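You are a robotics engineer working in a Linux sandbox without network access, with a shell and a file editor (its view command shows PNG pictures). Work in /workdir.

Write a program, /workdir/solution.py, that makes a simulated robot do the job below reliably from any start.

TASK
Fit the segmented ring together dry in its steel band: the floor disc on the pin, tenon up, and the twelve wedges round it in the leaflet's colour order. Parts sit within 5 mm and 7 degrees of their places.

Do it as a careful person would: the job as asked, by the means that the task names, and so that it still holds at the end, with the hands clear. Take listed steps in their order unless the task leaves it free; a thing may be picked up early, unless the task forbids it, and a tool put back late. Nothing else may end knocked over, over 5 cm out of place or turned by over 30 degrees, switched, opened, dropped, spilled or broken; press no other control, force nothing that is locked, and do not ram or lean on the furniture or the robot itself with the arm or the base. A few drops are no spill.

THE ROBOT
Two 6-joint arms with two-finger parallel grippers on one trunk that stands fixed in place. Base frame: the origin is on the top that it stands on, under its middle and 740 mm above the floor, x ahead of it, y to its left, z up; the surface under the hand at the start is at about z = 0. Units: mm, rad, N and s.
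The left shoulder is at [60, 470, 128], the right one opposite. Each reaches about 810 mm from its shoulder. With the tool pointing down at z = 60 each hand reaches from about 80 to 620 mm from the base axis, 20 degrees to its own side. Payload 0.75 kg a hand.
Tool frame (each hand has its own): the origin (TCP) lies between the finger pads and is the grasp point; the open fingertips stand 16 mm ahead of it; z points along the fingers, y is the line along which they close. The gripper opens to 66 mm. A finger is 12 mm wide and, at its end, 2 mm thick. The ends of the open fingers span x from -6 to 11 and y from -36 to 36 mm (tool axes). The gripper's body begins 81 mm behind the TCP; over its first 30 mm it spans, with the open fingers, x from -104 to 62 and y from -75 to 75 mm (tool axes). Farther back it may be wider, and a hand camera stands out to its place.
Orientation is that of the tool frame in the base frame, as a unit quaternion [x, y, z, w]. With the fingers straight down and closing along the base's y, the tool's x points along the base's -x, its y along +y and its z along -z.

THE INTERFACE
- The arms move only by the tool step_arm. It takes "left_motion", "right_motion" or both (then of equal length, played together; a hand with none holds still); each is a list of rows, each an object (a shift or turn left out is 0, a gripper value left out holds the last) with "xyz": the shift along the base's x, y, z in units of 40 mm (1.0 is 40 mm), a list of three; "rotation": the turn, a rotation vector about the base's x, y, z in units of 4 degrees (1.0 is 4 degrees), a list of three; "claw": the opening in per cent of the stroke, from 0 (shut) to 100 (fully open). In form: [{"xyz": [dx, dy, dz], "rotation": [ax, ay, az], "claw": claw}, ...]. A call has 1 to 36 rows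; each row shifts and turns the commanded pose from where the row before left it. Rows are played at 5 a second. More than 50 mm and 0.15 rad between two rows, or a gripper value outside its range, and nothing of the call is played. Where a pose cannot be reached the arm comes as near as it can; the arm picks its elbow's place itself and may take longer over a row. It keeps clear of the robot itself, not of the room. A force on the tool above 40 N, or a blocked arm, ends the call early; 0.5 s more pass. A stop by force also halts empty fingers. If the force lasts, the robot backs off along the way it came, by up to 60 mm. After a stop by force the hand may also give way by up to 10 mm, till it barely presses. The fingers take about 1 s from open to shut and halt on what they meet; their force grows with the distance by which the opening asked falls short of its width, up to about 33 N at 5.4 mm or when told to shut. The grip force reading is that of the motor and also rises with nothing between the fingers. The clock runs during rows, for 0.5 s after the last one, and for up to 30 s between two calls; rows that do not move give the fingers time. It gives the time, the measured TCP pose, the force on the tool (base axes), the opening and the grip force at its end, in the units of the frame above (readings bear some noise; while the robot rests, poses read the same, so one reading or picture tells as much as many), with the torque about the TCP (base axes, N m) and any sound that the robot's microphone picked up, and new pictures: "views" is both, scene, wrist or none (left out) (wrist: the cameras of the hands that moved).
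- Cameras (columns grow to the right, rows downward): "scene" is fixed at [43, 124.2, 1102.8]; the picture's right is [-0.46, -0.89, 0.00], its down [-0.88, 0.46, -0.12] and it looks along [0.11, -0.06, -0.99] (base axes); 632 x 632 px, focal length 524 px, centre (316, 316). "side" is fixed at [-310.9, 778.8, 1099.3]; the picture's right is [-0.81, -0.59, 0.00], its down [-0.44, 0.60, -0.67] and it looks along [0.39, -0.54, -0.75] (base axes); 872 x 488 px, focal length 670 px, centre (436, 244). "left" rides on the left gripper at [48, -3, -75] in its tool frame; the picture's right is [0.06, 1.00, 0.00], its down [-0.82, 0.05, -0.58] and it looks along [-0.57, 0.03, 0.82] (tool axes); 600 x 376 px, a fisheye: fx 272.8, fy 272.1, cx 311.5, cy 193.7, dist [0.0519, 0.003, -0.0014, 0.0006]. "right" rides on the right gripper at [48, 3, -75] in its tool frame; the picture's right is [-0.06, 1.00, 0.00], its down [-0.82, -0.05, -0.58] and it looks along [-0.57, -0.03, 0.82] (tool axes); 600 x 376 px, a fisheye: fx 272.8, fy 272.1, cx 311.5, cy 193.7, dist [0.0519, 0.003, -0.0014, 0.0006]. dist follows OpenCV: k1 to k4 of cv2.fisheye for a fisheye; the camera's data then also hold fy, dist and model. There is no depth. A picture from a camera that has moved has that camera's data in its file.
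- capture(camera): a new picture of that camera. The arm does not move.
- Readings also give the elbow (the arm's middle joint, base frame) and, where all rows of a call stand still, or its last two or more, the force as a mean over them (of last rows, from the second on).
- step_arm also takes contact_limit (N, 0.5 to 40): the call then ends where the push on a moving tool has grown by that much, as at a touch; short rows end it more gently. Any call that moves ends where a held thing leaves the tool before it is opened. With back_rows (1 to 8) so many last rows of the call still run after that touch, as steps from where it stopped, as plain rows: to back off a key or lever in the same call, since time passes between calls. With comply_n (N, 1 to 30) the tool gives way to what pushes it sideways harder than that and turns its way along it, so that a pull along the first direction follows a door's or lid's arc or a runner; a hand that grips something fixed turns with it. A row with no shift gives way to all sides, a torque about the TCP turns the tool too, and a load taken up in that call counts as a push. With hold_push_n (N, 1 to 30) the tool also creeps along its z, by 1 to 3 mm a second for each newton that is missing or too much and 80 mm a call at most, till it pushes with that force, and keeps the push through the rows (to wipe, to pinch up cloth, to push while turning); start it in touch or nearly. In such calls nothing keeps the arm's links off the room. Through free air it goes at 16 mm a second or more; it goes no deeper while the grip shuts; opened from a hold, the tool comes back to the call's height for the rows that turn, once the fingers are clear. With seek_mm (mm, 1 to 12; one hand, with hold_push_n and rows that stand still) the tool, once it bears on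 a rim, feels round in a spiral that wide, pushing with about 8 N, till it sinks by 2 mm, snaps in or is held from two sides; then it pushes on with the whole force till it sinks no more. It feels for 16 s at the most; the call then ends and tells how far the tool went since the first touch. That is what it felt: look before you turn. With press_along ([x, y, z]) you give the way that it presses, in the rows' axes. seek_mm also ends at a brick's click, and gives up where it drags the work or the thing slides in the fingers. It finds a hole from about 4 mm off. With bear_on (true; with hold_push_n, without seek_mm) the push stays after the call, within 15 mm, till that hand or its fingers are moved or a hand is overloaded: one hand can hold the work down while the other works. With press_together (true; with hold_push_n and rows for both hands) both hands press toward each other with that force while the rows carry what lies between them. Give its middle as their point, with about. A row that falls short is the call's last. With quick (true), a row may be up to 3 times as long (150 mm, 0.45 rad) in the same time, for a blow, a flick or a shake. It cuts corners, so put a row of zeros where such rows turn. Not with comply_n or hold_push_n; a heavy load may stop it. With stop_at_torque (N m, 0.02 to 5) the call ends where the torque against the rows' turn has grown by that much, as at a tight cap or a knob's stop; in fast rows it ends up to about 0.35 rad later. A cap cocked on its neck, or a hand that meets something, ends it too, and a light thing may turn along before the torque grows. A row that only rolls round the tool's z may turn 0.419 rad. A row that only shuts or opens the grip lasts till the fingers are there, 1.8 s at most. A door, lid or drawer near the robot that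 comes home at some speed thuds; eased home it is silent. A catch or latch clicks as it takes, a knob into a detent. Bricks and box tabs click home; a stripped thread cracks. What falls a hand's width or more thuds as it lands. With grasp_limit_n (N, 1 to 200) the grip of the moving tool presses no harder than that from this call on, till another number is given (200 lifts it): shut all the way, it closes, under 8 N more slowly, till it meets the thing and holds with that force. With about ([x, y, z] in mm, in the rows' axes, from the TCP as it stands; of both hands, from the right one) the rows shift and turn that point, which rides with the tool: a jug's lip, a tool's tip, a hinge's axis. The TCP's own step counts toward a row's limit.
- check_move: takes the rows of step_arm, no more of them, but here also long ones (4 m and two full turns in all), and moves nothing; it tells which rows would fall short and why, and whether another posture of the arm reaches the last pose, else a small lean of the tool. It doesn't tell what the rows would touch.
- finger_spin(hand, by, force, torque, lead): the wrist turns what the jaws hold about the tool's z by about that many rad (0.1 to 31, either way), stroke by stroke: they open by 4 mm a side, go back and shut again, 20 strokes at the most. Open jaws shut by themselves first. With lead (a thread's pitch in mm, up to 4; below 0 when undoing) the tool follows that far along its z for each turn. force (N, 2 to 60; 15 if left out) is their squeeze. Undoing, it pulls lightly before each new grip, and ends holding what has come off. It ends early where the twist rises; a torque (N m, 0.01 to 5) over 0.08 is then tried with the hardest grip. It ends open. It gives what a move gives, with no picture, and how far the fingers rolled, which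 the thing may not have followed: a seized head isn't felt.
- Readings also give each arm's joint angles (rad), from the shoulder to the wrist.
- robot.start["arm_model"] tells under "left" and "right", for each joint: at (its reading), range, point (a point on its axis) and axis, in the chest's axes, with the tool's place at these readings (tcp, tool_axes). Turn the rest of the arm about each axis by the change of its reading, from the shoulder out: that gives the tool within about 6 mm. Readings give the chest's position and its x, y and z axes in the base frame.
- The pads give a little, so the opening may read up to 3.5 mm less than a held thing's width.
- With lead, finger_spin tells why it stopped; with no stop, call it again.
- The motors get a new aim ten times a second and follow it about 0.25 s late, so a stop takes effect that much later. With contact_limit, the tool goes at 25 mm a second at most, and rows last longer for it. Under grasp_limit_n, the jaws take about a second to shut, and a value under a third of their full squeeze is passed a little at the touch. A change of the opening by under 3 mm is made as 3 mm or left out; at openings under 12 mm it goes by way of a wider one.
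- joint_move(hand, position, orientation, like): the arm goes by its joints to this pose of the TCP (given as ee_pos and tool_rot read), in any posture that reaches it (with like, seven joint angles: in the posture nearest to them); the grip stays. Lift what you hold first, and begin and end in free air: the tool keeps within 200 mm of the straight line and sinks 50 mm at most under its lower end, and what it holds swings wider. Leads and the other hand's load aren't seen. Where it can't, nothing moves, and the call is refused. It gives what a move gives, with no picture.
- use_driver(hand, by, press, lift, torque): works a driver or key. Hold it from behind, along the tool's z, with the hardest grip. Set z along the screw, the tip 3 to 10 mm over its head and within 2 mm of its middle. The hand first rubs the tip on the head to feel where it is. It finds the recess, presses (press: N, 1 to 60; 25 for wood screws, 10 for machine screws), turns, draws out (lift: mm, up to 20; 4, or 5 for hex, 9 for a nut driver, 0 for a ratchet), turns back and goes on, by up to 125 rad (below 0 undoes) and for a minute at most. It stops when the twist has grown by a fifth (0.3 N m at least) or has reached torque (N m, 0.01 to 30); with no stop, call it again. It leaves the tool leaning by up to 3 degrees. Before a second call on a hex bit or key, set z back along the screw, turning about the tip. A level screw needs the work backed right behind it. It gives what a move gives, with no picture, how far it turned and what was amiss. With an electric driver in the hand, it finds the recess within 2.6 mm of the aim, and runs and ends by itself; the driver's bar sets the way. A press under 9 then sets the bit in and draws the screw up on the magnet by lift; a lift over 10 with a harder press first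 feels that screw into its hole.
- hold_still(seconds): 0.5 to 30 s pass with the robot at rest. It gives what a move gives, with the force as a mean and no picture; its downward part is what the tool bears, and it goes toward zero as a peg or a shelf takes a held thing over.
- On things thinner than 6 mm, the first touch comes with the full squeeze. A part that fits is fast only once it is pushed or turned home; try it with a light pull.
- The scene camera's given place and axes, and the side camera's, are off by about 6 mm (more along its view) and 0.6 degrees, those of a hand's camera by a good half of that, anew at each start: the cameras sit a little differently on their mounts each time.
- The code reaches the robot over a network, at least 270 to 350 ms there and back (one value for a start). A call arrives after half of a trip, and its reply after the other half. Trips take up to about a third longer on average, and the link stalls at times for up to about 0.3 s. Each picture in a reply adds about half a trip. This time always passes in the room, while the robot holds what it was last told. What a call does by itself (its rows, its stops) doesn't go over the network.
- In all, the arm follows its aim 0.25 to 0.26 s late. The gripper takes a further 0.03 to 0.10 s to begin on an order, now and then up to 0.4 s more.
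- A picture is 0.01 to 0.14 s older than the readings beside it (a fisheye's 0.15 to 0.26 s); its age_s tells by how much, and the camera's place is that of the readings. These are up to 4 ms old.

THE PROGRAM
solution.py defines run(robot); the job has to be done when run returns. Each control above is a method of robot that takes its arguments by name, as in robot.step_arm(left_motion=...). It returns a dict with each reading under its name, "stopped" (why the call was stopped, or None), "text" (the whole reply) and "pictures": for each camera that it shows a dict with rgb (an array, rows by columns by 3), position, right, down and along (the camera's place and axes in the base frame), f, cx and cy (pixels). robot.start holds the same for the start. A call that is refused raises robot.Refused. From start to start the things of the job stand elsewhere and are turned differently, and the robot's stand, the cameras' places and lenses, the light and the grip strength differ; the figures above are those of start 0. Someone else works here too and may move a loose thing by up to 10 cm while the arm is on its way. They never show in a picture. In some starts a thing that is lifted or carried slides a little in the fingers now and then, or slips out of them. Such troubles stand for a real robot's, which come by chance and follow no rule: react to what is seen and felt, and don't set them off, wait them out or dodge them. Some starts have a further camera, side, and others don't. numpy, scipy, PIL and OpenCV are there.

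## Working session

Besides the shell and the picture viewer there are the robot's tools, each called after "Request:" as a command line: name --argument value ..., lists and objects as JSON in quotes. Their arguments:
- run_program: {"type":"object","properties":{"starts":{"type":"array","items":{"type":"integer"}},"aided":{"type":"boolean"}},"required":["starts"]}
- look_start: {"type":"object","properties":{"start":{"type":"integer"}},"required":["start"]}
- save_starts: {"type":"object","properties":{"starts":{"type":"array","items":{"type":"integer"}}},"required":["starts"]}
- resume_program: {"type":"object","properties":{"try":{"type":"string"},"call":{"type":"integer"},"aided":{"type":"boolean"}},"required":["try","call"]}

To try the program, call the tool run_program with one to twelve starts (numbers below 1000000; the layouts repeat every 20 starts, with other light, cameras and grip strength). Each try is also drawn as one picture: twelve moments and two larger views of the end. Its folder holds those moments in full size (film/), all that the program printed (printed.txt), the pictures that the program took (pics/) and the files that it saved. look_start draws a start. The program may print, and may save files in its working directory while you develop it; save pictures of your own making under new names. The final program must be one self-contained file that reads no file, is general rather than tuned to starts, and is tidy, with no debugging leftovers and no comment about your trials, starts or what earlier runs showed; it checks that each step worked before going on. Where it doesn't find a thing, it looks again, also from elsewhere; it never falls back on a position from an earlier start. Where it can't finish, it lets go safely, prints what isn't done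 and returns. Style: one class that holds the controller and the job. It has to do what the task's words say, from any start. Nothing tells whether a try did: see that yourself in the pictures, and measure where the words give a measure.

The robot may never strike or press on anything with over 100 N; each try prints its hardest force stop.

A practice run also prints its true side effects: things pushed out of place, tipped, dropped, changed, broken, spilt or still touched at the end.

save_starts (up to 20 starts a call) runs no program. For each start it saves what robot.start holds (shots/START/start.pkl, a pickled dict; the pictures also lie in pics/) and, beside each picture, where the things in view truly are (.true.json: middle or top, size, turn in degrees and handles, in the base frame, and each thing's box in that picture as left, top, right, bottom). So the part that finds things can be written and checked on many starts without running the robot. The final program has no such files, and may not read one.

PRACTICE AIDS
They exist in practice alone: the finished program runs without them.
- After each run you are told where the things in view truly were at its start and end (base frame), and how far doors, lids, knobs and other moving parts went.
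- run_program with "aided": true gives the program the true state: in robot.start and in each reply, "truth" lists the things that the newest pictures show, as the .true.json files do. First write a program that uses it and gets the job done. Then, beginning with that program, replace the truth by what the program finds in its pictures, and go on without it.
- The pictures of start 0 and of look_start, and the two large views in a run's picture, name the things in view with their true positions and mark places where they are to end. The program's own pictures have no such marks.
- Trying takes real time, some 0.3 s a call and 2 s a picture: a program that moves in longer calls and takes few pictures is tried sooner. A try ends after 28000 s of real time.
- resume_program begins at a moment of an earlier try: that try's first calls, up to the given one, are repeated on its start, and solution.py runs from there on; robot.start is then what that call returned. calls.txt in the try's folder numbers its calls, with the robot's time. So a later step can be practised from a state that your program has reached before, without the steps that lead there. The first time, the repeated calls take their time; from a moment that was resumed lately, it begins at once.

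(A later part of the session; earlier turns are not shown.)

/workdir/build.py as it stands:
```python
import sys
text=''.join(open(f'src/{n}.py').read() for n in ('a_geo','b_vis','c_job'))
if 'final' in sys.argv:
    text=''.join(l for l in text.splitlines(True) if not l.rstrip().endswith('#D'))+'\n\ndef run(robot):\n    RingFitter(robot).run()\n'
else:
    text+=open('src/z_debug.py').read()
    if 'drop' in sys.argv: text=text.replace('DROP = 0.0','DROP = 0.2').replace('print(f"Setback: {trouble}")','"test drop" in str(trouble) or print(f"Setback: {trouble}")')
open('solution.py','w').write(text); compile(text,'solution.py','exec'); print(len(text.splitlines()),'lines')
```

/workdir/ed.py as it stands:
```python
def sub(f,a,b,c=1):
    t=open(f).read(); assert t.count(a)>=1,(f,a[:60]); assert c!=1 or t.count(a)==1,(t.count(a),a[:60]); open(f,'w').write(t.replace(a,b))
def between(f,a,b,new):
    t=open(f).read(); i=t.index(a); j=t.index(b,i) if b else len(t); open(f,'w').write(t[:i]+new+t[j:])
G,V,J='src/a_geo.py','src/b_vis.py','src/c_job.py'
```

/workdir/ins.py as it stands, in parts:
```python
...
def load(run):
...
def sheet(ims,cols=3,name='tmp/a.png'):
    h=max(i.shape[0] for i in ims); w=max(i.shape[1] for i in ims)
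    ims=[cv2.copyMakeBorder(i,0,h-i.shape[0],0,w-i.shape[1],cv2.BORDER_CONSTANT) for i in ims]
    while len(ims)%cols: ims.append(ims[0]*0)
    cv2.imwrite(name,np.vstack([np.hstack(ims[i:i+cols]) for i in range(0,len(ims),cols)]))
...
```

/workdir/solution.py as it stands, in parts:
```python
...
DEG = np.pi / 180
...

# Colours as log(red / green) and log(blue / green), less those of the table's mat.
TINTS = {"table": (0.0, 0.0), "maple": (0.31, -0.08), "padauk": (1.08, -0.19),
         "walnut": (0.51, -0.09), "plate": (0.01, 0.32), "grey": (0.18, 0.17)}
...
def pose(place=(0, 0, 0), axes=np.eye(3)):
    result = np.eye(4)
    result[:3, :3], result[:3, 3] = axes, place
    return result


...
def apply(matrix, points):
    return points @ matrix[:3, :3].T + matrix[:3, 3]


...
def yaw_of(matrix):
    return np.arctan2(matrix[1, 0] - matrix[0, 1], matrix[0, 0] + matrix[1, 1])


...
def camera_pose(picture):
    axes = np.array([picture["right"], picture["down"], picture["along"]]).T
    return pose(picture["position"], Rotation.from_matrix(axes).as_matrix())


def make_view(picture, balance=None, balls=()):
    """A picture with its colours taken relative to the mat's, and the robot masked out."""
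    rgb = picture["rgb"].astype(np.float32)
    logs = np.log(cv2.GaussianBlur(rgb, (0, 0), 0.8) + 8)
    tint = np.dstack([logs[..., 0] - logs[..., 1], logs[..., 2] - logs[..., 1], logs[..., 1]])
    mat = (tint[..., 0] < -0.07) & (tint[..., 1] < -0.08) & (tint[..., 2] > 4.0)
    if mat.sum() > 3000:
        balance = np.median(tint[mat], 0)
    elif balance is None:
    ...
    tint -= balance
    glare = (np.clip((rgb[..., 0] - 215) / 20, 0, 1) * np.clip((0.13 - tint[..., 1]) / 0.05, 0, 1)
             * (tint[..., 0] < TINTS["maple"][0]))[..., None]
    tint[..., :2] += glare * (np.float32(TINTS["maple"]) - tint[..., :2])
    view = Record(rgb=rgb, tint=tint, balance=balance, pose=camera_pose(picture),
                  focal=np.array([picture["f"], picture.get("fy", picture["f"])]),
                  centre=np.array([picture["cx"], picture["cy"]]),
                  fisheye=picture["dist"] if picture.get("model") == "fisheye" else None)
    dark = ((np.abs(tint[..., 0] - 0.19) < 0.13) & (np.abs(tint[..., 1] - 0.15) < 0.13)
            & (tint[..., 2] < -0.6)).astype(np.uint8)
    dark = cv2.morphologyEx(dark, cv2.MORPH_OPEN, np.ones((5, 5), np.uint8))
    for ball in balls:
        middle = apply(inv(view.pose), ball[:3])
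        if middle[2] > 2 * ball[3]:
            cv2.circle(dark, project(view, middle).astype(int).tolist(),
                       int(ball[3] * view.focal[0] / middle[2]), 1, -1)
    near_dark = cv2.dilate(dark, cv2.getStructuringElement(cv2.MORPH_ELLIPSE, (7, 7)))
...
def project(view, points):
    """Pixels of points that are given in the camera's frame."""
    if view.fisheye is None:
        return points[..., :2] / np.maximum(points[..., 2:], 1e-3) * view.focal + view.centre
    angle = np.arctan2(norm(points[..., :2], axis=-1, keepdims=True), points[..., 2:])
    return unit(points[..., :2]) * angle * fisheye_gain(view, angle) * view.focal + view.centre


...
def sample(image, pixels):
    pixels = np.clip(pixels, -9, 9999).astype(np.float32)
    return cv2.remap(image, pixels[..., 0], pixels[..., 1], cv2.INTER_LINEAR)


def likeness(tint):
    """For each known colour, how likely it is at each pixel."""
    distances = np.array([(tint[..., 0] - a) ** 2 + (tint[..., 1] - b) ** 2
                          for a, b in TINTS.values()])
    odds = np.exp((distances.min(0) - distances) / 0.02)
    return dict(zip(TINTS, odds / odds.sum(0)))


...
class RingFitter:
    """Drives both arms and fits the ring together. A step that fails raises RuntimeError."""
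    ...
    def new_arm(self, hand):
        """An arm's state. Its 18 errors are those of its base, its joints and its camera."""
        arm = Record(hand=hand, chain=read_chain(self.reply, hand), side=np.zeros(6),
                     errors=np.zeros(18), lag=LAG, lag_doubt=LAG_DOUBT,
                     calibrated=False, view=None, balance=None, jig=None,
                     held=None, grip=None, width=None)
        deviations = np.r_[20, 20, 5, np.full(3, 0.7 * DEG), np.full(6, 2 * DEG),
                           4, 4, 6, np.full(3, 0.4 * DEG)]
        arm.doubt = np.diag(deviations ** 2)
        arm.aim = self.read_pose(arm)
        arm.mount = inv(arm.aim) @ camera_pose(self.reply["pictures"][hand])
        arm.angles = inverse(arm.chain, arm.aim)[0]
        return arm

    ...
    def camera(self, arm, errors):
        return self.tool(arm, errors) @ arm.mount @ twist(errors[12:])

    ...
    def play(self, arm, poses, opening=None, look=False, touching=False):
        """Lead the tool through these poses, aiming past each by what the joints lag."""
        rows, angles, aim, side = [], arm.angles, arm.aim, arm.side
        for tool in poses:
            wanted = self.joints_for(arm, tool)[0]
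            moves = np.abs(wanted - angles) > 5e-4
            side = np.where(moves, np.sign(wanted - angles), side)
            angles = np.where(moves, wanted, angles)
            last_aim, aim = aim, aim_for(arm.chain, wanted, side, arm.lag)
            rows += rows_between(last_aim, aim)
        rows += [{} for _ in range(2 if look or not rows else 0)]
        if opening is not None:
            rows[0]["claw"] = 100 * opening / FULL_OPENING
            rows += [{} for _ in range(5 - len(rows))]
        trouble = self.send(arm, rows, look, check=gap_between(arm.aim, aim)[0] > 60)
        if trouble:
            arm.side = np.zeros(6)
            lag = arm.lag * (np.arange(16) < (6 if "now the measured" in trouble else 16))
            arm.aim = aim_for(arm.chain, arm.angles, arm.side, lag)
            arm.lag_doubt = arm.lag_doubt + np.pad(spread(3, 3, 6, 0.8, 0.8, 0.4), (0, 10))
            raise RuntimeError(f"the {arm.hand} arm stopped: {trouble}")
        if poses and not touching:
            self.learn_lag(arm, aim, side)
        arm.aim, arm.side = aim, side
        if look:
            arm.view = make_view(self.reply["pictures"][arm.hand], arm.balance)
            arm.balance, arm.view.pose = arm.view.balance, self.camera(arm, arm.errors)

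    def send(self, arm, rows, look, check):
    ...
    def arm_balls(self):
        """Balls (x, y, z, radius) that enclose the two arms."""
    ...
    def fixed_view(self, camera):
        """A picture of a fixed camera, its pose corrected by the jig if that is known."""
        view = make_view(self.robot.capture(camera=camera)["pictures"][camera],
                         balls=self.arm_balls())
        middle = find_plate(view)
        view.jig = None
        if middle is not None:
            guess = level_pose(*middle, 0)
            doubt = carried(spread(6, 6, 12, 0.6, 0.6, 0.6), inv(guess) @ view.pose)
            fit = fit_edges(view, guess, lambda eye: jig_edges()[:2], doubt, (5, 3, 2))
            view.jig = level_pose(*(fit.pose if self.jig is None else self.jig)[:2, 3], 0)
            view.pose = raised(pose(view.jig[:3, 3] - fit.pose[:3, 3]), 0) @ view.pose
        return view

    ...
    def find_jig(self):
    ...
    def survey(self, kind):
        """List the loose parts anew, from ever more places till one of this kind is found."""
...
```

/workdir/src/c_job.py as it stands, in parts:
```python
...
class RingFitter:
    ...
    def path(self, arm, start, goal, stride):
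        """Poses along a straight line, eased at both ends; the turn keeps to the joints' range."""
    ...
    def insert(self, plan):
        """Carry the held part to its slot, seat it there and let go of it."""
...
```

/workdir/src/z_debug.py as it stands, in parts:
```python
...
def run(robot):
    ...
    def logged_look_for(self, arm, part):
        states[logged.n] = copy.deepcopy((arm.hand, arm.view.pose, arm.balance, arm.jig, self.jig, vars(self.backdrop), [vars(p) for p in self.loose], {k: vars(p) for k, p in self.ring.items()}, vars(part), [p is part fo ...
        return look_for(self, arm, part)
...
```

View /workdir/tmp/a.png

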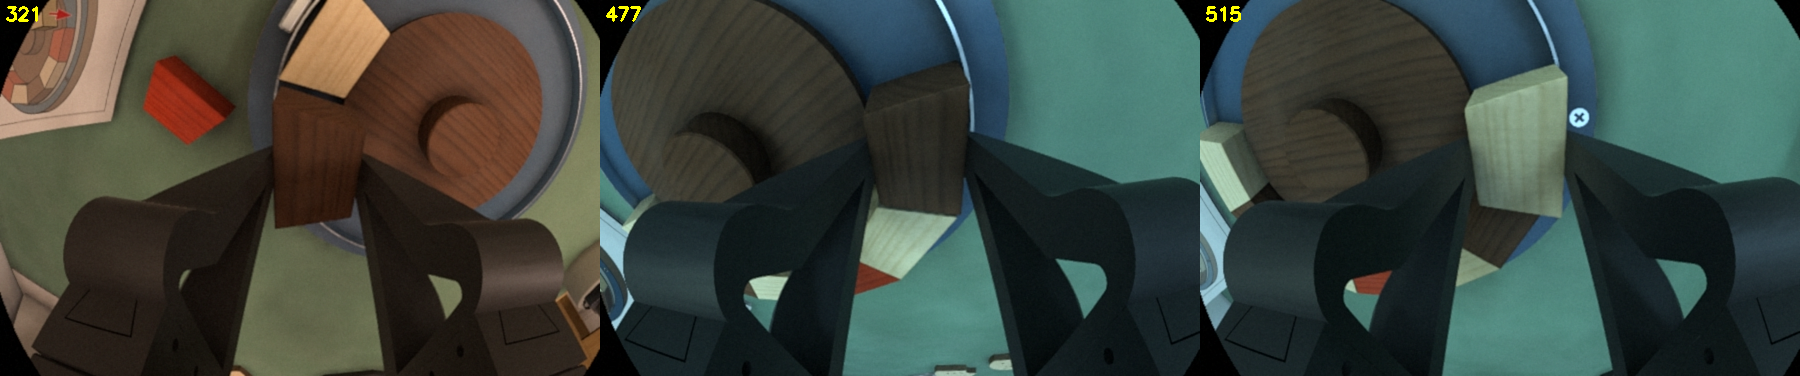

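Request:
save_starts --starts '[100,101,102,103,104,105,106,107,108,109,110,111,112,113,114,115,116,117,118,119]'

```text
shots/100: start.pkl, pics/000_scene.true.json, pics/000_right.true.json, pics/000_left.true.json, pics/000_side.true.json
shots/101: start.pkl, pics/000_scene.true.json, pics/000_right.true.json, pics/000_left.true.json, pics/000_side.true.json
shots/102: start.pkl, pics/000_scene.true.json, pics/000_right.true.json, pics/000_left.true.json, pics/000_side.true.json
shots/103: start.pkl, pics/000_scene.true.json, pics/000_right.true.json, pics/000_left.true.json, pics/000_side.true.json
shots/104: start.pkl, pics/000_scene.true.json, pics/000_right.true.json, pics/000_left.true.json, pics/000_side.true.json
shots/105: start.pkl, pics/000_scene.true.json, pics/000_right.true.json, pics/000_left.true.json, pics/000_side.true.json
shots/106: start.pkl, pics/000_scene.true.json, pics/000_right.true.json, pics/000_left.true.json, pics/000_side.true.json
shots/107: start.pkl, pics/000_scene.true.json, pics/000_right.true.json, pics/000_left.true.json, pics/000_side.true.json
shots/108: start.pkl, pics/000_scene.true.json, pics/000_right.true.json, pics/000_left.true.json, pics/000_side.true.json
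shots/109: start.pkl, pics/000_scene.true.json, pics/000_right.true.json, pics/000_left.true.json, pics/000_side.true.json
shots/110: start.pkl, pics/000_scene.true.json, pics/000_right.true.json, pics/000_left.true.json, pics/000_side.true.json
shots/111: start.pkl, pics/000_scene.true.json, pics/000_right.true.json, pics/000_left.true.json, pics/000_side.true.json
shots/112: start.pkl, pics/000_scene.true.json, pics/000_right.true.json, pics/000_left.true.json, pics/000_side.true.json
shots/113: start.pkl, pics/000_scene.true.json, pics/000_right.true.json, pics/000_left.true.json, pics/000_side.true.json
shots/114: start.pkl, pics/000_scene.true.json, pics/000_right.true.json, pics/000_left.true.json, pics/000_side.true.json
shots/115: start.pkl, pics/000_scene.true.json, pics/000_right.true.json, pics/000_left.true.json, pics/000_side.true.json
shots/116: start.pkl, pics/000_scene.true.json, pics/000_right.true.json, pics/000_left.true.json, pics/000_side.true.json
shots/117: start.pkl, pics/000_scene.true.json, pics/000_right.true.json, pics/000_left.true.json, pics/000_side.true.json
shots/118: start.pkl, pics/000_scene.true.json, pics/000_right.true.json, pics/000_left.true.json, pics/000_side.true.json
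shots/119: start.pkl, pics/000_scene.true.json, pics/000_right.true.json, pics/000_left.true.json, pics/000_side.true.json
```

Request:
save_starts --starts '[120,121,122,123,124,125,126,127,128,129,130,131,132,133,134,135,136,137,138,139]'

```text
shots/120: start.pkl, pics/000_scene.true.json, pics/000_right.true.json, pics/000_left.true.json, pics/000_side.true.json
shots/121: start.pkl, pics/000_scene.true.json, pics/000_right.true.json, pics/000_left.true.json, pics/000_side.true.json
shots/122: start.pkl, pics/000_scene.true.json, pics/000_right.true.json, pics/000_left.true.json, pics/000_side.true.json
shots/123: start.pkl, pics/000_scene.true.json, pics/000_right.true.json, pics/000_left.true.json, pics/000_side.true.json
shots/124: start.pkl, pics/000_scene.true.json, pics/000_right.true.json, pics/000_left.true.json, pics/000_side.true.json
shots/125: start.pkl, pics/000_scene.true.json, pics/000_right.true.json, pics/000_left.true.json, pics/000_side.true.json
shots/126: start.pkl, pics/000_scene.true.json, pics/000_right.true.json, pics/000_left.true.json, pics/000_side.true.json
shots/127: start.pkl, pics/000_scene.true.json, pics/000_right.true.json, pics/000_left.true.json, pics/000_side.true.json
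shots/128: start.pkl, pics/000_scene.true.json, pics/000_right.true.json, pics/000_left.true.json, pics/000_side.true.json
shots/129: start.pkl, pics/000_scene.true.json, pics/000_right.true.json, pics/000_left.true.json, pics/000_side.true.json
shots/130: start.pkl, pics/000_scene.true.json, pics/000_right.true.json, pics/000_left.true.json, pics/000_side.true.json
shots/131: start.pkl, pics/000_scene.true.json, pics/000_right.true.json, pics/000_left.true.json, pics/000_side.true.json
shots/132: start.pkl, pics/000_scene.true.json, pics/000_right.true.json, pics/000_left.true.json, pics/000_side.true.json
shots/133: start.pkl, pics/000_scene.true.json, pics/000_right.true.json, pics/000_left.true.json, pics/000_side.true.json
shots/134: start.pkl, pics/000_scene.true.json, pics/000_right.true.json, pics/000_left.true.json, pics/000_side.true.json
shots/135: start.pkl, pics/000_scene.true.json, pics/000_right.true.json, pics/000_left.true.json, pics/000_side.true.json
shots/136: start.pkl, pics/000_scene.true.json, pics/000_right.true.json, pics/000_left.true.json, pics/000_side.true.json
shots/137: start.pkl, pics/000_scene.true.json, pics/000_right.true.json, pics/000_left.true.json, pics/000_side.true.json
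shots/138: start.pkl, pics/000_scene.true.json, pics/000_right.true.json, pics/000_left.true.json, pics/000_side.true.json
shots/139: start.pkl, pics/000_scene.true.json, pics/000_right.true.json, pics/000_left.true.json, pics/000_side.true.json
```

Request:
save_starts --starts '[140,141,142,143,144,145,146,147,148,149,150,151,152,153,154,155,156,157,158,159]'

```text
shots/140: start.pkl, pics/000_scene.true.json, pics/000_right.true.json, pics/000_left.true.json, pics/000_side.true.json
shots/141: start.pkl, pics/000_scene.true.json, pics/000_right.true.json, pics/000_left.true.json, pics/000_side.true.json
shots/142: start.pkl, pics/000_scene.true.json, pics/000_right.true.json, pics/000_left.true.json, pics/000_side.true.json
shots/143: start.pkl, pics/000_scene.true.json, pics/000_right.true.json, pics/000_left.true.json, pics/000_side.true.json
shots/144: start.pkl, pics/000_scene.true.json, pics/000_right.true.json, pics/000_left.true.json, pics/000_side.true.json
shots/145: start.pkl, pics/000_scene.true.json, pics/000_right.true.json, pics/000_left.true.json, pics/000_side.true.json
shots/146: start.pkl, pics/000_scene.true.json, pics/000_right.true.json, pics/000_left.true.json, pics/000_side.true.json
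shots/147: start.pkl, pics/000_scene.true.json, pics/000_right.true.json, pics/000_left.true.json, pics/000_side.true.json
shots/148: start.pkl, pics/000_scene.true.json, pics/000_right.true.json, pics/000_left.true.json, pics/000_side.true.json
shots/149: start.pkl, pics/000_scene.true.json, pics/000_right.true.json, pics/000_left.true.json, pics/000_side.true.json
shots/150: start.pkl, pics/000_scene.true.json, pics/000_right.true.json, pics/000_left.true.json, pics/000_side.true.json
shots/151: start.pkl, pics/000_scene.true.json, pics/000_right.true.json, pics/000_left.true.json, pics/000_side.true.json
shots/152: start.pkl, pics/000_scene.true.json, pics/000_right.true.json, pics/000_left.true.json, pics/000_side.true.json
shots/153: start.pkl, pics/000_scene.true.json, pics/000_right.true.json, pics/000_left.true.json, pics/000_side.true.json
shots/154: start.pkl, pics/000_scene.true.json, pics/000_right.true.json, pics/000_left.true.json, pics/000_side.true.json
shots/155: start.pkl, pics/000_scene.true.json, pics/000_right.true.json, pics/000_left.true.json, pics/000_side.true.json
shots/156: start.pkl, pics/000_scene.true.json, pics/000_right.true.json, pics/000_left.true.json, pics/000_side.true.json
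shots/157: start.pkl, pics/000_scene.true.json, pics/000_right.true.json, pics/000_left.true.json, pics/000_side.true.json
shots/158: start.pkl, pics/000_scene.true.json, pics/000_right.true.json, pics/000_left.true.json, pics/000_side.true.json
shots/159: start.pkl, pics/000_scene.true.json, pics/000_right.true.json, pics/000_left.true.json, pics/000_side.true.json
```

```bash
cd /workdir && cat > t_bal.py <<'E'
import pickle,json,glob,sys
exec(open('src/a_geo.py').read()+open('src/b_vis.py').read())
np.set_printoptions(precision=2,suppress=True,linewidth=220,legacy='1.25')
def tints(rgb,off=8):
    logs=np.log(cv2.GaussianBlur(rgb.astype(np.float32),(0,0),0.8)+off)
    return np.dstack([logs[...,0]-logs[...,1],logs[...,2]-logs[...,1],logs[...,1]])
def matcol(t):
    lit=t[::3,::3][t[::3,::3,2]>3.6]; green=-lit[:,:2].sum(1)
    return np.median(lit[green>np.percentile(green,92)-0.1],0)
if __name__=='__main__':
  R={}
  for i in [*range(20),*range(100,160)]:
    s=pickle.load(open(f'shots/{i}/start.pkl','rb'))
    for cam,p in s['pictures'].items():
        t=tints(p['rgb']); b=matcol(t); t=t-b; row={'mat':b}
        T=json.load(open(f'shots/{i}/pics/000_{cam}.true.json'))['things']
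        for w in ('maple wedge','walnut wedge','padauk wedge','floor disc'):
            px=[]
            for th in T:
                if w in th['name'] and 'box' in th:
                    l,tp,r,bt=th['box']; cx,cy=int((l+r)/2),int((tp+bt)/2); k=max(1,int(min(r-l,bt-tp)/6))
                    if k<cx<t.shape[1]-k and k<cy<t.shape[0]-k and r-l>12: px.append(np.median(t[cy-k:cy+k+1,cx-k:cx+k+1].reshape(-1,3),0))
            px=[q for q in px if q[1]<0.03 and q[0]>0.2 and (w[0]!='m' or q[2]>-.2)]
            if px: row[w]=np.median(px,0)
        if cam in('left','right'): row['finger']=np.median(np.vstack([t[250:330,40:90].reshape(-1,3),t[250:330,520:560].reshape(-1,3)]),0)
        R[i,cam]=row
  for cams in (('scene',),('side',),('left','right')):
    print(cams)
    for k in ('mat','maple wedge','walnut wedge','floor disc','padauk wedge','finger'):
        a=np.array([r[k] for (i,c),r in R.items() if c in cams and k in r])
        if len(a): print('  ',k.ljust(13),len(a),*[np.percentile(a[:,j],[0,3,50,97,100]) for j in range(3)])
  pickle.dump(R,open('tmp/bal.pkl','wb'))
  print([(k,r['mat']) for k,r in R.items() if k[0]==17])
E
python3 t_bal.py
```

```text
('scene',)
   mat           80 [-0.25 -0.22 -0.18 -0.12  0.05] [-0.32 -0.28 -0.22 -0.16 -0.15] [4.57 4.62 4.83 5.07 5.18]
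   maple wedge   80 [0.2  0.27 0.31 0.32 0.33] [-0.11 -0.1  -0.07 -0.05 -0.05] [0.34 0.37 0.44 0.48 0.53]
   walnut wedge  80 [0.47 0.48 0.49 0.52 0.53] [-0.14 -0.12 -0.09 -0.05 -0.05] [-0.66 -0.64 -0.54 -0.47 -0.47]
   floor disc    63 [0.42 0.43 0.5  0.51 0.52] [-0.09 -0.08 -0.07 -0.01  0.02] [-0.92 -0.86 -0.66 -0.51 -0.51]
   padauk wedge  80 [0.97 1.05 1.08 1.11 1.12] [-0.23 -0.21 -0.18 -0.14 -0.09] [-0.73 -0.71 -0.59 -0.52 -0.51]
('side',)
   mat           80 [-0.26 -0.22 -0.18 -0.12 -0.11] [-0.29 -0.28 -0.22 -0.16 -0.15] [4.52 4.59 4.78 5.03 5.12]
   maple wedge   80 [0.24 0.28 0.31 0.32 0.33] [-0.11 -0.1  -0.07 -0.05 -0.04] [-0.17  0.04  0.42  0.48  0.53]
   walnut wedge  79 [0.47 0.48 0.5  0.53 0.54] [-0.2  -0.15 -0.1  -0.06 -0.05] [-1.33 -1.23 -0.6  -0.49 -0.46]
   floor disc    69 [0.45 0.48 0.51 0.53 0.55] [-0.11 -0.11 -0.08 -0.05 -0.04] [-1.16 -1.09 -0.77 -0.63 -0.55]
   padauk wedge  80 [1.03 1.05 1.1  1.14 1.16] [-0.29 -0.24 -0.2  -0.15 -0.13] [-1.22 -0.9  -0.63 -0.53 -0.52]
('left', 'right')
   mat           160 [-0.47 -0.23 -0.17 -0.1  -0.04] [-0.31 -0.29 -0.23 -0.15 -0.1 ] [4.69 4.8  5.02 5.16 5.23]
   maple wedge   146 [0.21 0.22 0.27 0.32 0.35] [-0.15 -0.13 -0.06 -0.    0.01] [-0.14 -0.06  0.36  0.48  0.54]
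   walnut wedge  140 [0.44 0.47 0.49 0.51 0.52] [-0.21 -0.16 -0.09 -0.05 -0.04] [-1.6  -1.43 -0.62 -0.44 -0.29]
   floor disc    132 [0.26 0.42 0.49 0.52 0.53] [-0.12 -0.11 -0.07 -0.01  0.02] [-1.19 -0.93 -0.68 -0.5  -0.44]
   padauk wedge  150 [0.42 1.   1.08 1.12 1.14] [-0.29 -0.27 -0.19 -0.13 -0.03] [-1.5  -1.31 -0.65 -0.52 -0.45]
   finger        160 [0.13 0.16 0.19 0.22 0.22] [0.09 0.1  0.14 0.18 0.19] [-1.46 -1.37 -1.24 -0.04  0.02]
[((17, 'scene'), array([-0.15, -0.23,  4.68], dtype=float32)), ((17, 'right'), array([-0.47, -0.1 ,  4.97], dtype=float32)), ((17, 'left'), array([-0.04, -0.3 ,  4.75], dtype=float32)), ((17, 'side'), array([-0.16, -0.24,  4.68], dtype=float32))]
```

```bash
cd /workdir && cat > tmp/q.py <<'E'
import sys; sys.path.insert(0,'.')
from t_bal import *
from ins import *
R=pickle.load(open('tmp/bal.pkl','rb'))
out=sorted(R,key=lambda k:-norm(R[k]['mat'][:2]-[-.17,-.22]))[:7]
for k in out: print(k,R[k])
print([ (k,R[k]['finger']) for k in R if 'finger' in R[k] and R[k]['finger'][2]>-0.9])
import os
for run in sorted(glob.glob('runs/01[0124]_*')):
    for cam in ('left','right'):
        fs=sorted(glob.glob(f'{run}/pics/*_{cam}.png'),key=lambda f:int(os.path.basename(f).split('_')[0]))
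        B=np.array([matcol(tints(cv2.imread(f)[:,:,::-1])) for f in fs[::3]])
        if np.ptp(B[:,:2],axis=0).max()>0.06 or '17' in run: print(run,cam,np.percentile(B[:,0],[0,10,50,90,100]),np.percentile(B[:,1],[0,10,50,90,100]),np.percentile(B[:,2],[0,50,100]))
        if '17' in run: print(B[:,0]); print(B[:,2])
k2=[k for k in R if 'finger' in R[k] and R[k]['finger'][2]>-0.9][:2]
sheet([cv2.resize(cv2.imread(f'shots/{i}/pics/000_{c}.png'),(500,330),interpolation=cv2.INTER_AREA) for i,c in out[:4]+k2])
E
python3 tmp/q.py
```

```text
(17, 'right') {'mat': array([-0.47, -0.1 ,  4.97], dtype=float32), 'maple wedge': array([ 0.29, -0.05,  0.47], dtype=float32), 'walnut wedge': array([ 0.49, -0.05, -0.5 ], dtype=float32), 'padauk wedge': array([ 1.1 , -0.19, -0.61], dtype=float32), 'floor disc': array([ 0.5 , -0.04, -0.66], dtype=float32), 'finger': array([ 0.16,  0.18, -0.99], dtype=float32)}
(122, 'scene') {'mat': array([ 0.05, -0.31,  4.69], dtype=float32), 'maple wedge': array([ 0.3 , -0.07,  0.44], dtype=float32), 'walnut wedge': array([ 0.49, -0.07, -0.56], dtype=float32), 'padauk wedge': array([ 1.1 , -0.18, -0.6 ], dtype=float32), 'floor disc': array([ 0.5 , -0.07, -0.71], dtype=float32)}
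(17, 'left') {'mat': array([-0.04, -0.3 ,  4.75], dtype=float32), 'maple wedge': array([ 0.28, -0.07,  0.38], dtype=float32), 'walnut wedge': array([ 0.49, -0.08, -0.51], dtype=float32), 'padauk wedge': array([ 1.11, -0.27, -1.08], dtype=float32), 'floor disc': array([ 0.51, -0.08, -0.65], dtype=float32), 'finger': array([ 0.22,  0.12, -1.29], dtype=float32)}
(15, 'right') {'mat': array([-0.05, -0.26,  5.13], dtype=float32), 'walnut wedge': array([ 0.47, -0.06, -0.73], dtype=float32), 'padauk wedge': array([ 1.08, -0.22, -0.72], dtype=float32), 'floor disc': array([ 0.5 , -0.08, -0.78], dtype=float32), 'finger': array([ 0.15,  0.18, -0.19], dtype=float32)}
(138, 'scene') {'mat': array([-0.11, -0.32,  4.83], dtype=float32), 'maple wedge': array([ 0.3 , -0.07,  0.47], dtype=float32), 'walnut wedge': array([ 0.48, -0.07, -0.47], dtype=float32), 'padauk wedge': array([ 1.06, -0.19, -0.57], dtype=float32), 'floor disc': array([ 0.5 , -0.07, -0.6 ], dtype=float32)}
(146, 'right') {'mat': array([-0.1 , -0.31,  4.85], dtype=float32), 'maple wedge': array([ 0.27, -0.03,  0.5 ], dtype=float32), 'walnut wedge': array([ 0.47, -0.06, -0.87], dtype=float32), 'padauk wedge': array([ 1.11, -0.25, -1.12], dtype=float32), 'floor disc': array([ 0.46, -0.01, -0.47], dtype=float32), 'finger': array([ 0.17,  0.18, -0.14], dtype=float32)}
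(109, 'scene') {'mat': array([-0.25, -0.15,  4.57], dtype=float32), 'maple wedge': array([ 0.32, -0.06,  0.41], dtype=float32), 'walnut wedge': array([ 0.53, -0.14, -0.63], dtype=float32), 'padauk wedge': array([ 1.1 , -0.16, -0.6 ], dtype=float32), 'floor disc': array([ 0.5 , -0.06, -0.66], dtype=float32)}
[((2, 'left'), array([ 0.2 ,  0.13, -0.05], dtype=float32)), ((5, 'right'), array([ 0.17,  0.18, -0.14], dtype=float32)), ((5, 'left'), array([ 0.22,  0.12, -0.19], dtype=float32)), ((6, 'right'), array([ 0.17,  0.18, -0.1 ], dtype=float32)), ((7, 'left'), array([0.22, 0.13, 0.01], dtype=float32)), ((8, 'left'), array([ 0.22,  0.12, -0.09], dtype=float32)), ((10, 'right'), array([ 0.18,  0.16, -0.52], dtype=float32)), ((11, 'left'), array([ 0.21,  0.13, -0.77], dtype=float32)), ((12, 'right'), array([ 0.16,  0.19, -0.31], dtype=float32)), ((13, 'left'), array([ 0.21,  0.13, -0.16], dtype=float32)), ((15, 'right'), array([ 0.15,  0.18, -0.19], dtype=float32)), ((18, 'left'), array([ 0.22,  0.12, -0.11], dtype=float32)), ((100, 'right'), array([ 0.18,  0.19, -0.64], dtype=float32)), ((100, 'left'), array([ 0.21,  0.13, -0.41], dtype=float32)), ((107, 'right'), array([ 0.17,  0.17, -0.2 ], dtype=float32)), ((108, 'right'), array([ 0.16,  0.18, -0.22], dtype=float32)), ((109, 'left'), array([ 0.21,  0.12, -0.54], dtype=float32)), ((110, 'right'), array([ 0.19,  0.19, -0.03], dtype=float32)), ((111, 'left'), array([0.22, 0.13, 0.02], dtype=float32)), ((112, 'right'), array([ 0.19,  0.17, -0.36], dtype=float32)), ((112, 'left'), array([ 0.19,  0.14, -0.57], dtype=float32)), ((118, 'right'), array([ 0.21,  0.15, -0.2 ], dtype=float32)), ((119, 'right'), array([ 0.18,  0.18, -0.45], dtype=float32)), ((120, 'right'), array([ 0.17,  0.17, -0.46], dtype=float32)), ((122, 'left'),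 array([ 0.22,  0.13, -0.12], dtype=float32)), ((125, 'right'), array([ 0.16,  0.16, -0.22], dtype=float32)), ((126, 'left'), array([ 0.22,  0.13, -0.04], dtype=float32)), ((128, 'left'), array([ 0.19,  0.11, -0.7 ], dtype=float32)), ((129, 'left'), array([ 0.21,  0.13, -0.06], dtype=float32)), ((132, 'left'), array([ 0.18,  0.13, -0.55], dtype=float32)), ((133, 'left'), array([ 0.21,  0.12, -0.5 ], dtype=float32)), ((137, 'left'), array([ 0.21,  0.13, -0.82], dtype=float32)), ((138, 'left'), array([ 0.22,  0.13, -0.08], dtype=float32)), ((139, 'left'), array([0.2 , 0.15, 0.01], dtype=float32)), ((140, 'right'), array([0.19, 0.18, 0.02], dtype=float32)), ((140, 'left'), array([ 0.2 ,  0.12, -0.88], dtype=float32)), ((145, 'left'), array([ 0.19,  0.12, -0.22], dtype=float32)), ((146, 'right'), array([ 0.17,  0.18, -0.14], dtype=float32)), ((147, 'right'), array([ 0.16,  0.18, -0.19], dtype=float32)), ((150, 'left'), array([ 0.21,  0.13, -0.36], dtype=float32)), ((158, 'right'), array([ 0.17,  0.17, -0.76], dtype=float32)), ((159, 'right'), array([ 0.13,  0.14, -0.72], dtype=float32))]
runs/011_start0 right [-0.16 -0.16 -0.14 -0.14 -0.13] [-0.29 -0.26 -0.24 -0.21 -0.21] [4.85 5.15 5.3 ]
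runs/011_start1 right [-0.21 -0.2  -0.19 -0.18 -0.18] [-0.24 -0.23 -0.21 -0.19 -0.18] [4.94 5.05 5.19]
runs/011_start2 right [-0.15 -0.15 -0.13 -0.13 -0.12] [-0.28 -0.25 -0.23 -0.21 -0.21] [4.65 4.93 5.07]
runs/011_start3 right [-0.16 -0.15 -0.14 -0.13 -0.12] [-0.2  -0.19 -0.17 -0.15 -0.14] [4.93 5.09 5.22]
runs/011_start5 left [-0.2  -0.2  -0.19 -0.18 -0.15] [-0.25 -0.21 -0.19 -0.18 -0.17] [4.75 4.94 5.05]
runs/012_start7 right [-0.23 -0.22 -0.21 -0.2  -0.19] [-0.21 -0.21 -0.18 -0.16 -0.15] [4.87 5.03 5.16]
runs/014_start15 right [-0.08 -0.08 -0.06 -0.05 -0.04] [-0.29 -0.27 -0.25 -0.23 -0.23] [4.86 5.08 5.21]
runs/014_start17 left [-0.04 -0.04 -0.03 -0.03 -0.02] [-0.31 -0.3  -0.29 -0.29 -0.28] [4.54 4.7  4.85]
[-0.04 -0.03 -0.04 -0.03 -0.04 -0.04 -0.04 -0.04 -0.03 -0.04 -0.03 -0.03 -0.04 -0.03 -0.03 -0.03 -0.03 -0.03 -0.03 -0.03 -0.03 -0.03 -0.03 -0.04 -0.04 -0.03 -0.03 -0.04 -0.04 -0.04 -0.03 -0.03 -0.03 -0.03 -0.03 -0.03
 -0.03 -0.03 -0.03 -0.04 -0.04 -0.03 -0.03 -0.03 -0.04 -0.04 -0.03 -0.03 -0.03 -0.03 -0.03 -0.04 -0.04 -0.03 -0.03 -0.02 -0.04 -0.04 -0.03 -0.03 -0.03 -0.04 -0.04 -0.04 -0.03 -0.03 -0.02 -0.04 -0.03 -0.03 -0.03 -0.03
 -0.04 -0.03 -0.04]
[4.75 4.66 4.72 4.82 4.68 4.68 4.79 4.76 4.74 4.64 4.85 4.76 4.75 4.79 4.83 4.73 4.75 4.77 4.63 4.74 4.7  4.77 4.68 4.59 4.72 4.69 4.76 4.57 4.68 4.64 4.54 4.66 4.65 4.77 4.71 4.72 4.73 4.6  4.77 4.6  4.65 4.7  4.7
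 4.75 4.64 4.68 4.69 4.67 4.69 4.71 4.71 4.55 4.62 4.59 4.62 4.64 4.79 4.67 4.57 4.71 4.66 4.71 4.72 4.78 4.69 4.68 4.59 4.68 4.81 4.63 4.76 4.7  4.76 4.66 4.75]
runs/014_start17 right [-0.48 -0.48 -0.47 -0.47 -0.46] [-0.1  -0.09 -0.08 -0.07 -0.07] [4.66 4.9  5.04]
[-0.47 -0.48 -0.48 -0.48 -0.47 -0.48 -0.48 -0.47 -0.47 -0.46 -0.47 -0.48 -0.48 -0.47 -0.48 -0.47 -0.48 -0.47 -0.47 -0.48 -0.47 -0.47 -0.47 -0.47 -0.47 -0.48 -0.47 -0.47 -0.47 -0.47 -0.47 -0.47 -0.47 -0.47]
[4.97 4.82 4.93 4.82 4.91 4.92 4.85 4.8  4.8  4.82 4.88 4.93 4.89 4.75 4.91 4.92 4.84 4.95 4.96 4.82 4.95 4.95 4.97 4.91 4.82 4.93 4.86 4.84 4.85 4.71 4.66 5.04 4.94 5.01]
runs/014_start8 right [-0.22 -0.22 -0.2  -0.19 -0.18] [-0.24 -0.24 -0.22 -0.19 -0.18] [4.69 4.98 5.06]
```

View /workdir/tmp/a.png

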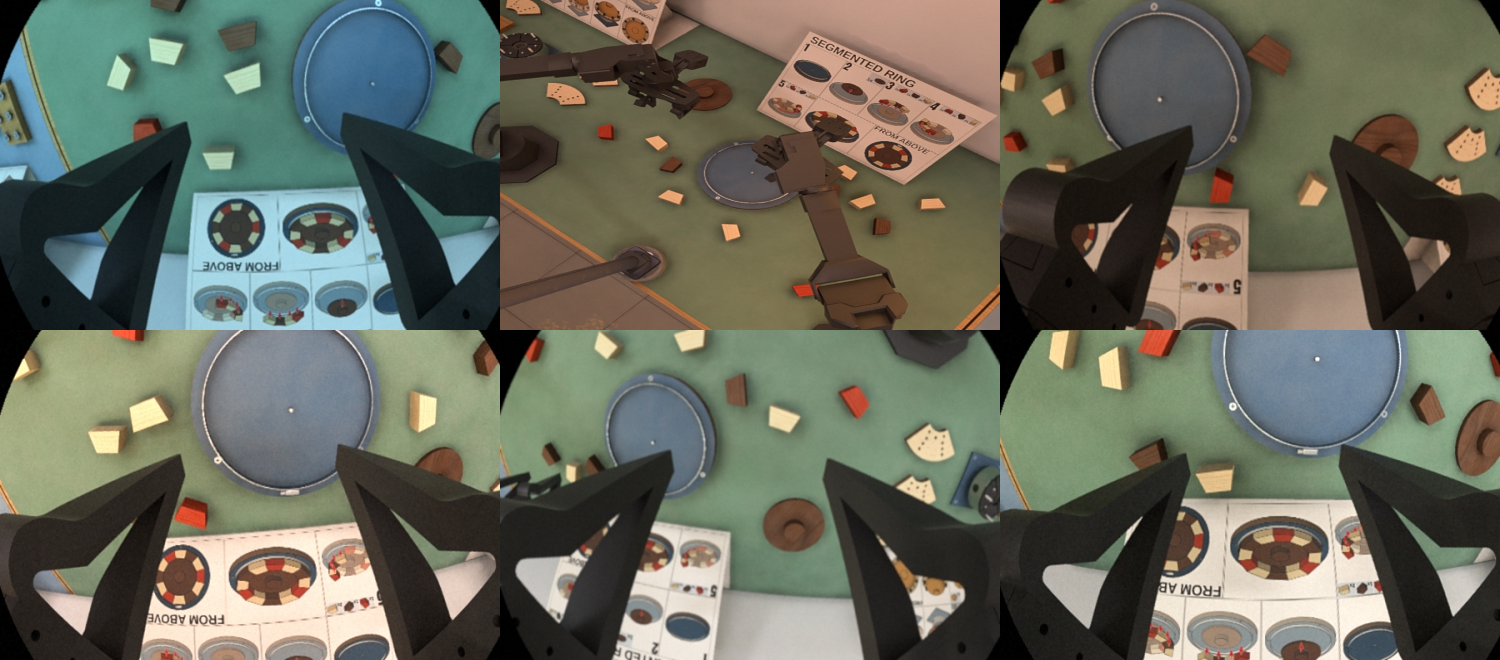

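```bash
cd /workdir && python3 - <<'E'
from ed import *
between(V,'def make_view(','    dark = ((np.abs','''def mat_colour(rgb):
    """The colour of the table's mat, which under any light is the greenest thing in sight."""
    lit = rgb[::3, ::3][rgb[::3, ::3, 1] > 30]
    green = np.log(lit + 8) @ [-1, 2, -1]
    return np.median(lit[green > np.percentile(green, 92) - 0.1], 0)


def make_view(picture, balls=()):
    """A picture with its colours evened out by the mat's, and the robot masked out."""
    raw = picture["rgb"].astype(np.float32)
    rgb = raw * (MAT / mat_colour(cv2.GaussianBlur(raw, (0, 0), 0.8)))
    logs = np.log((cv2.GaussianBlur(rgb, (0, 0), 0.8) + 8) / (MAT + 8))
    tint = np.dstack([logs[..., 0] - logs[..., 1], logs[..., 2] - logs[..., 1], logs[..., 1]])
    glare = (np.clip((raw[..., 0] - 215) / 20, 0, 1) * np.clip((0.13 - tint[..., 1]) / 0.05, 0, 1)
             * (tint[..., 0] < TINTS["maple"][0]))[..., None]
    tint[..., :2] += glare * (np.float32(TINTS["maple"]) - tint[..., :2])
    view = Record(rgb=rgb, tint=tint, pose=camera_pose(picture),
                  focal=np.array([picture["f"], picture.get("fy", picture["f"])]),
                  centre=np.array([picture["cx"], picture["cy"]]),
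                  fisheye=picture["dist"] if picture.get("model") == "fisheye" else None)
''')
sub(G,'''# Colours as log(red / green) and log(blue / green), less those of the table's mat.
''','''# The table's mat, and colours as log(red / green) and log(blue / green) less those of the mat.
MAT = np.float32([115, 138, 109])
''')
sub(J,'''            arm.view = make_view(self.reply["pictures"][arm.hand], arm.balance)
            arm.balance, arm.view.pose = arm.view.balance, self.camera(arm, arm.errors)
''','''            arm.view = make_view(self.reply["pictures"][arm.hand])
            arm.view.pose = self.camera(arm, arm.errors)
''')
sub(J,'''calibrated=False, view=None, balance=None, jig=None,
                     held=None, grip=None, width=None)''','''calibrated=False, view=None, jig=None, held=None, grip=None, width=None)''')
sub(J,'''make_view(self.robot.capture(camera=camera)["pictures"][camera],
                         balls=self.arm_balls())''','''make_view(self.robot.capture(camera=camera)["pictures"][camera], self.arm_balls())''')
sub('src/z_debug.py','arm.balance, ','')
E
cat > t_scene.py <<'E'
import pickle,json,time,sys
from solution import *
np.set_printoptions(precision=1,suppress=True,linewidth=200,legacy='1.25')
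RingFitter.debug=lambda s,*a:None
plates=pickle.load(open('tmp/plates.pkl','rb'))
class Rb:
    def capture(s,camera): return s.start
for i in [*range(20),*range(100,160)]:
  for cam in sys.argv[1:]:
    s=pickle.load(open(f'shots/{i}/start.pkl','rb')); rb=Rb(); rb.start=s
    J=RingFitter(rb); J.arm_balls=lambda:()
    J.views_of_table=lambda:[J.fixed_view(cam)]
    try: J.find_jig()
    except RuntimeError as e: print(i,cam,e); continue
    J.survey('disc')
    T=[t for t in json.load(open(f'shots/{i}/pics/000_{cam}.true.json'))['things'] if 'wedge' in t['name'] or 'floor disc' in t['name']]
    sh=J.jig[:2,3]-plates[i%20][0]; good=[];fp=[]
    for p in J.loose:
        d=[norm(p.pose[:2,3]-sh-t['centre'][:2]) for t in T]; k=int(np.argmin(d))
        if d[k]<30 and p.kind in T[k]['name']: good.append((p.score,d[k]))
        else: fp.append((p.kind,*p.pose[:2,3].round(),round(float(p.score),2)))
    good=np.array(good); yaw=yaw_of(J.jig)/DEG
    flag=abs(yaw)>3 or fp or len(T)-len(good)>3 or norm(sh)>30
    if flag or i in(17,122): print(i,cam,'yaw',round(yaw,1),'sh',sh,f'{len(good)}/{len(T)}','score',np.percentile(good[:,0],[0,50])*100,'wall',round(J.backdrop.wall),round(J.backdrop.front.min()),fp)
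E
python3 build.py; python3 t_scene.py scene
```

```text
1772 lines
0 scene yaw -0.5 sh [ 4.2 -2.2] 10/13 score [44.5 69.5] wall 703 433 [('walnut', 414.0, 301.0, 0.5), ('walnut', 376.0, 353.0, 0.45)]
1 scene yaw -0.5 sh [-17.5  -1.9] 12/13 score [62.7 74.5] wall 727 527 [('maple', 327.0, -165.0, 0.43)]
3 scene yaw 0.0 sh [13.4 -1.4] 9/13 score [44.5 72.9] wall 715 440 []
6 scene yaw -120.0 sh [-7.9 10. ] 10/13 score [40.2 76.7] wall 688 418 [('walnut', 447.0, 355.0, 0.49), ('walnut', 421.0, 415.0, 0.48)]
9 scene yaw 0.5 sh [  3.1 -11.2] 9/13 score [41.  75.1] wall 748 548 [('walnut', 509.0, 265.0, 0.5)]
11 scene yaw 0.0 sh [ 2.8 -6.9] 11/13 score [66.  74.3] wall 703 503 [('maple', 456.0, -97.0, 0.42)]
13 scene yaw 0.0 sh [11.3  3. ] 11/13 score [44.9 72.7] wall 712 507 [('walnut', 462.0, 249.0, 0.41)]
15 scene yaw -119.0 sh [-8.3 -1.9] 11/13 score [41.4 75.1] wall 737 542 [('maple', 470.0, -23.0, 0.49)]
17 scene yaw -0.5 sh [ 10.  -14.1] 10/13 score [59.5 75.1] wall 755 485 []
19 scene yaw -0.5 sh [-5.8  1.6] 12/13 score [58.1 64. ] wall 740 470 [('walnut', 488.0, 372.0, 0.47)]
101 scene yaw -120.0 sh [-13.1  13.4] 12/13 score [60.9 76.7] wall 732 462 []
102 scene yaw -0.5 sh [-9.3 11.6] 13/13 score [52.3 73.7] wall 741 536 [('maple', 284.0, -231.0, 0.45)]
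103 scene yaw -139.0 sh [5.1 6.9] 13/13 score [54.8 67. ] wall 702 497 []
107 scene yaw -170.5 sh [-9.4 -0.2] 12/13 score [62.1 77.3] wall 742 467 []
112 scene yaw -120.0 sh [-8.3 13.4] 11/13 score [52.8 72.3] wall 742 467 []
114 scene the jig is not in sight
115 scene yaw 0.0 sh [-3.8 -9.1] 9/13 score [43.8 75.5] wall 747 472 [('walnut', 432.0, 229.0, 0.49)]
117 scene yaw -1.5 sh [12. -1.] 10/13 score [50.2 73.9] wall 762 487 [('walnut', 395.0, 369.0, 0.41)]
119 scene yaw -120.5 sh [17.9 -6.8] 11/13 score [54.9 65.7] wall 769 574 [('maple', -33.0, 93.0, 0.42)]
121 scene the jig is not in sight
122 scene yaw 0.5 sh [-7.9  0.3] 10/13 score [54.4 68.1] wall 737 467 []
125 scene yaw -120.5 sh [-12.2   2.9] 10/13 score [47.  76.9] wall 683 488 []
126 scene yaw -0.5 sh [12.9  8.1] 10/13 score [54.6 75.1] wall 714 439 [('walnut', 446.0, 418.0, 0.51), ('walnut', 494.0, 346.0, 0.42)]
127 scene the jig is not in sight
132 scene yaw -120.0 sh [ -3.2 -11.8] 10/13 score [46.6 74.6] wall 747 472 [('walnut', 395.0, 322.0, 0.42), ('maple', 486.0, -132.0, 0.4)]
140 scene yaw -120.0 sh [9.7 1.1] 13/13 score [45.  68.8] wall 1838 498 []
141 scene the jig is not in sight
145 scene yaw -120.0 sh [7.7 2.6] 10/13 score [48.9 76.7] wall 708 433 []
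149 scene yaw -120.0 sh [ -0.7 -19.6] 12/13 score [43.2 74.4] wall 1874 544 [('maple', 175.0, -300.0, 0.41)]
155 scene yaw 1.0 sh [  7.9 -14.3] 12/13 score [41.7 75.6] wall 753 483 [('maple', 457.0, -101.0, 0.4)]
156 scene yaw 0.0 sh [-0.6  5.7] 12/13 score [48.9 72.7] wall 651 376 [('walnut', 381.0, 358.0, 0.43)]
159 scene yaw 0.5 sh [-6.8 10.3] 11/13 score [61.8 73.9] wall 744 469 [('walnut', 408.0, 440.0, 0.45)]
```

```bash
cd /workdir && cat > tmp/q.py <<'E'
import sys; sys.path.insert(0,'.')
from solution import *
from ins import *
np.set_printoptions(precision=2,suppress=True,linewidth=200,legacy='1.25')
ims=[]; W=[]
for i in [*range(20),*range(100,160)]:
    s=pickle.load(open(f'shots/{i}/start.pkl','rb')); v=make_view(s['pictures']['scene'])
    t=sample(v.tint,project(v,apply(inv(v.pose),np.array([[[860,y,0.] for y in range(-600,600,10)]]))))[0]
    ok=np.abs(t).sum(1)>0; W.append((i,*np.median(t[ok],0),*np.percentile(t[ok,2],[15])))
    if i in(140,149,109):
        pale=(likeness(v.tint)['grey']>.5)&(v.tint[...,2]>-.5); im=s['pictures']['scene']['rgb'][:,:,::-1].copy(); im[pale,1]//=2; ims.append(im)
W=np.array(W); print(np.percentile(W[:,1:],[0,5,50,95,100],axis=0)); print(W[np.argsort(W[:,3])[:5]])
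sheet(ims)
E
python3 tmp/q.py
```

```text
numpy/_core/fromnumeric.py:3860: RuntimeWarning: Mean of empty slice.
  return _methods._mean(a, axis=axis, dtype=dtype,
numpy/_core/_methods.py:136: RuntimeWarning: invalid value encountered in divide
  ret = um.true_divide(
Traceback (most recent call last):
  File "/workdir/tmp/q.py", line 9, in <module>
    ok=np.abs(t).sum(1)>0; W.append((i,*np.median(t[ok],0),*np.percentile(t[ok,2],[15])))
                                                            ~~~~~~~~~~~~~^^^^^^^^^^^^^^
IndexError: index -1 is out of bounds for axis 0 with size 0
```

View /workdir/tmp/a.png

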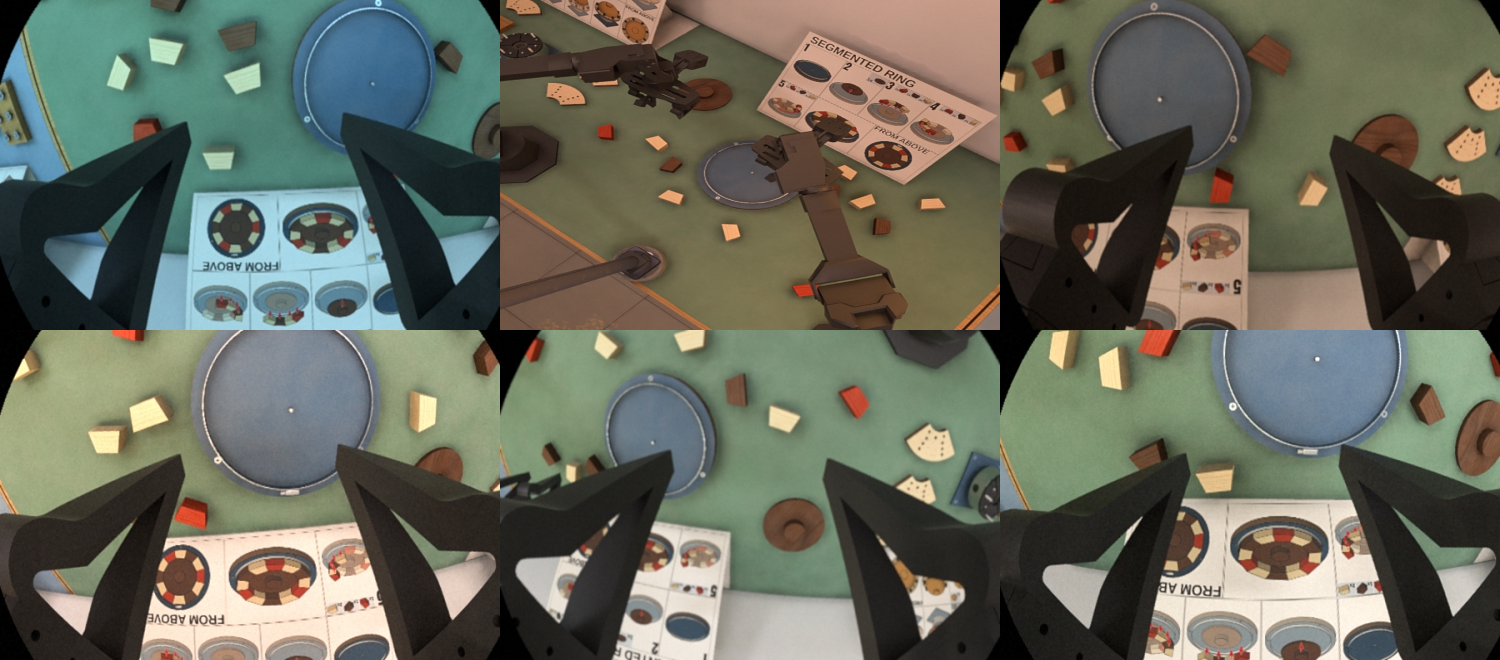

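```bash
cd /workdir && cat > tmp/q.py <<'E'
import sys; sys.path.insert(0,'.')
from solution import *
from ins import *
np.set_printoptions(precision=2,suppress=True,linewidth=200,legacy='1.25')
ims=[]
for i in (140,149,122):
    s=pickle.load(open(f'shots/{i}/start.pkl','rb')); p=s['pictures']['scene']; v=make_view(p); print(p['position'],p['along'],p['f'],p['rgb'].shape)
    pale=(likeness(v.tint)['grey']>.5)&(v.tint[...,2]>-.5); im=p['rgb'][:,:,::-1].copy(); im[pale,1]//=2; ims.append(im)
sheet(ims)
P=np.array([[*(p:=pickle.load(open(f'shots/{i}/start.pkl','rb'))['pictures']['scene'])['position'],*p['along'],p['f']] for i in [*range(20),*range(100,160)]]); print(np.percentile(P,[0,10,50,90,100],axis=0))
E
python3 tmp/q.py
```

```text
[ 496.9 -171.7 1416.4] [-0.22  0.15 -0.96] 744.1 (632, 632, 3)
[ 519.8 -154.2 1446. ] [-0.13  0.08 -0.99] 841.3 (632, 632, 3)
[  90.2 -201.7 1056.3] [ 0.25  0.22 -0.94] 633.9 (632, 632, 3)
[[-276.6  -518.7  1006.1    -0.22   -0.25   -0.99  437.2 ]
 [-164.82 -295.89 1030.21   -0.04   -0.14   -0.99  523.  ]
 [  30.75  -53.75 1100.65    0.23    0.07   -0.96  644.3 ]
 [ 320.53  166.2  1421.11    0.35    0.29   -0.92  868.2 ]
 [ 519.8   292.4  1505.3     0.38    0.35   -0.9   868.2 ]]
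```

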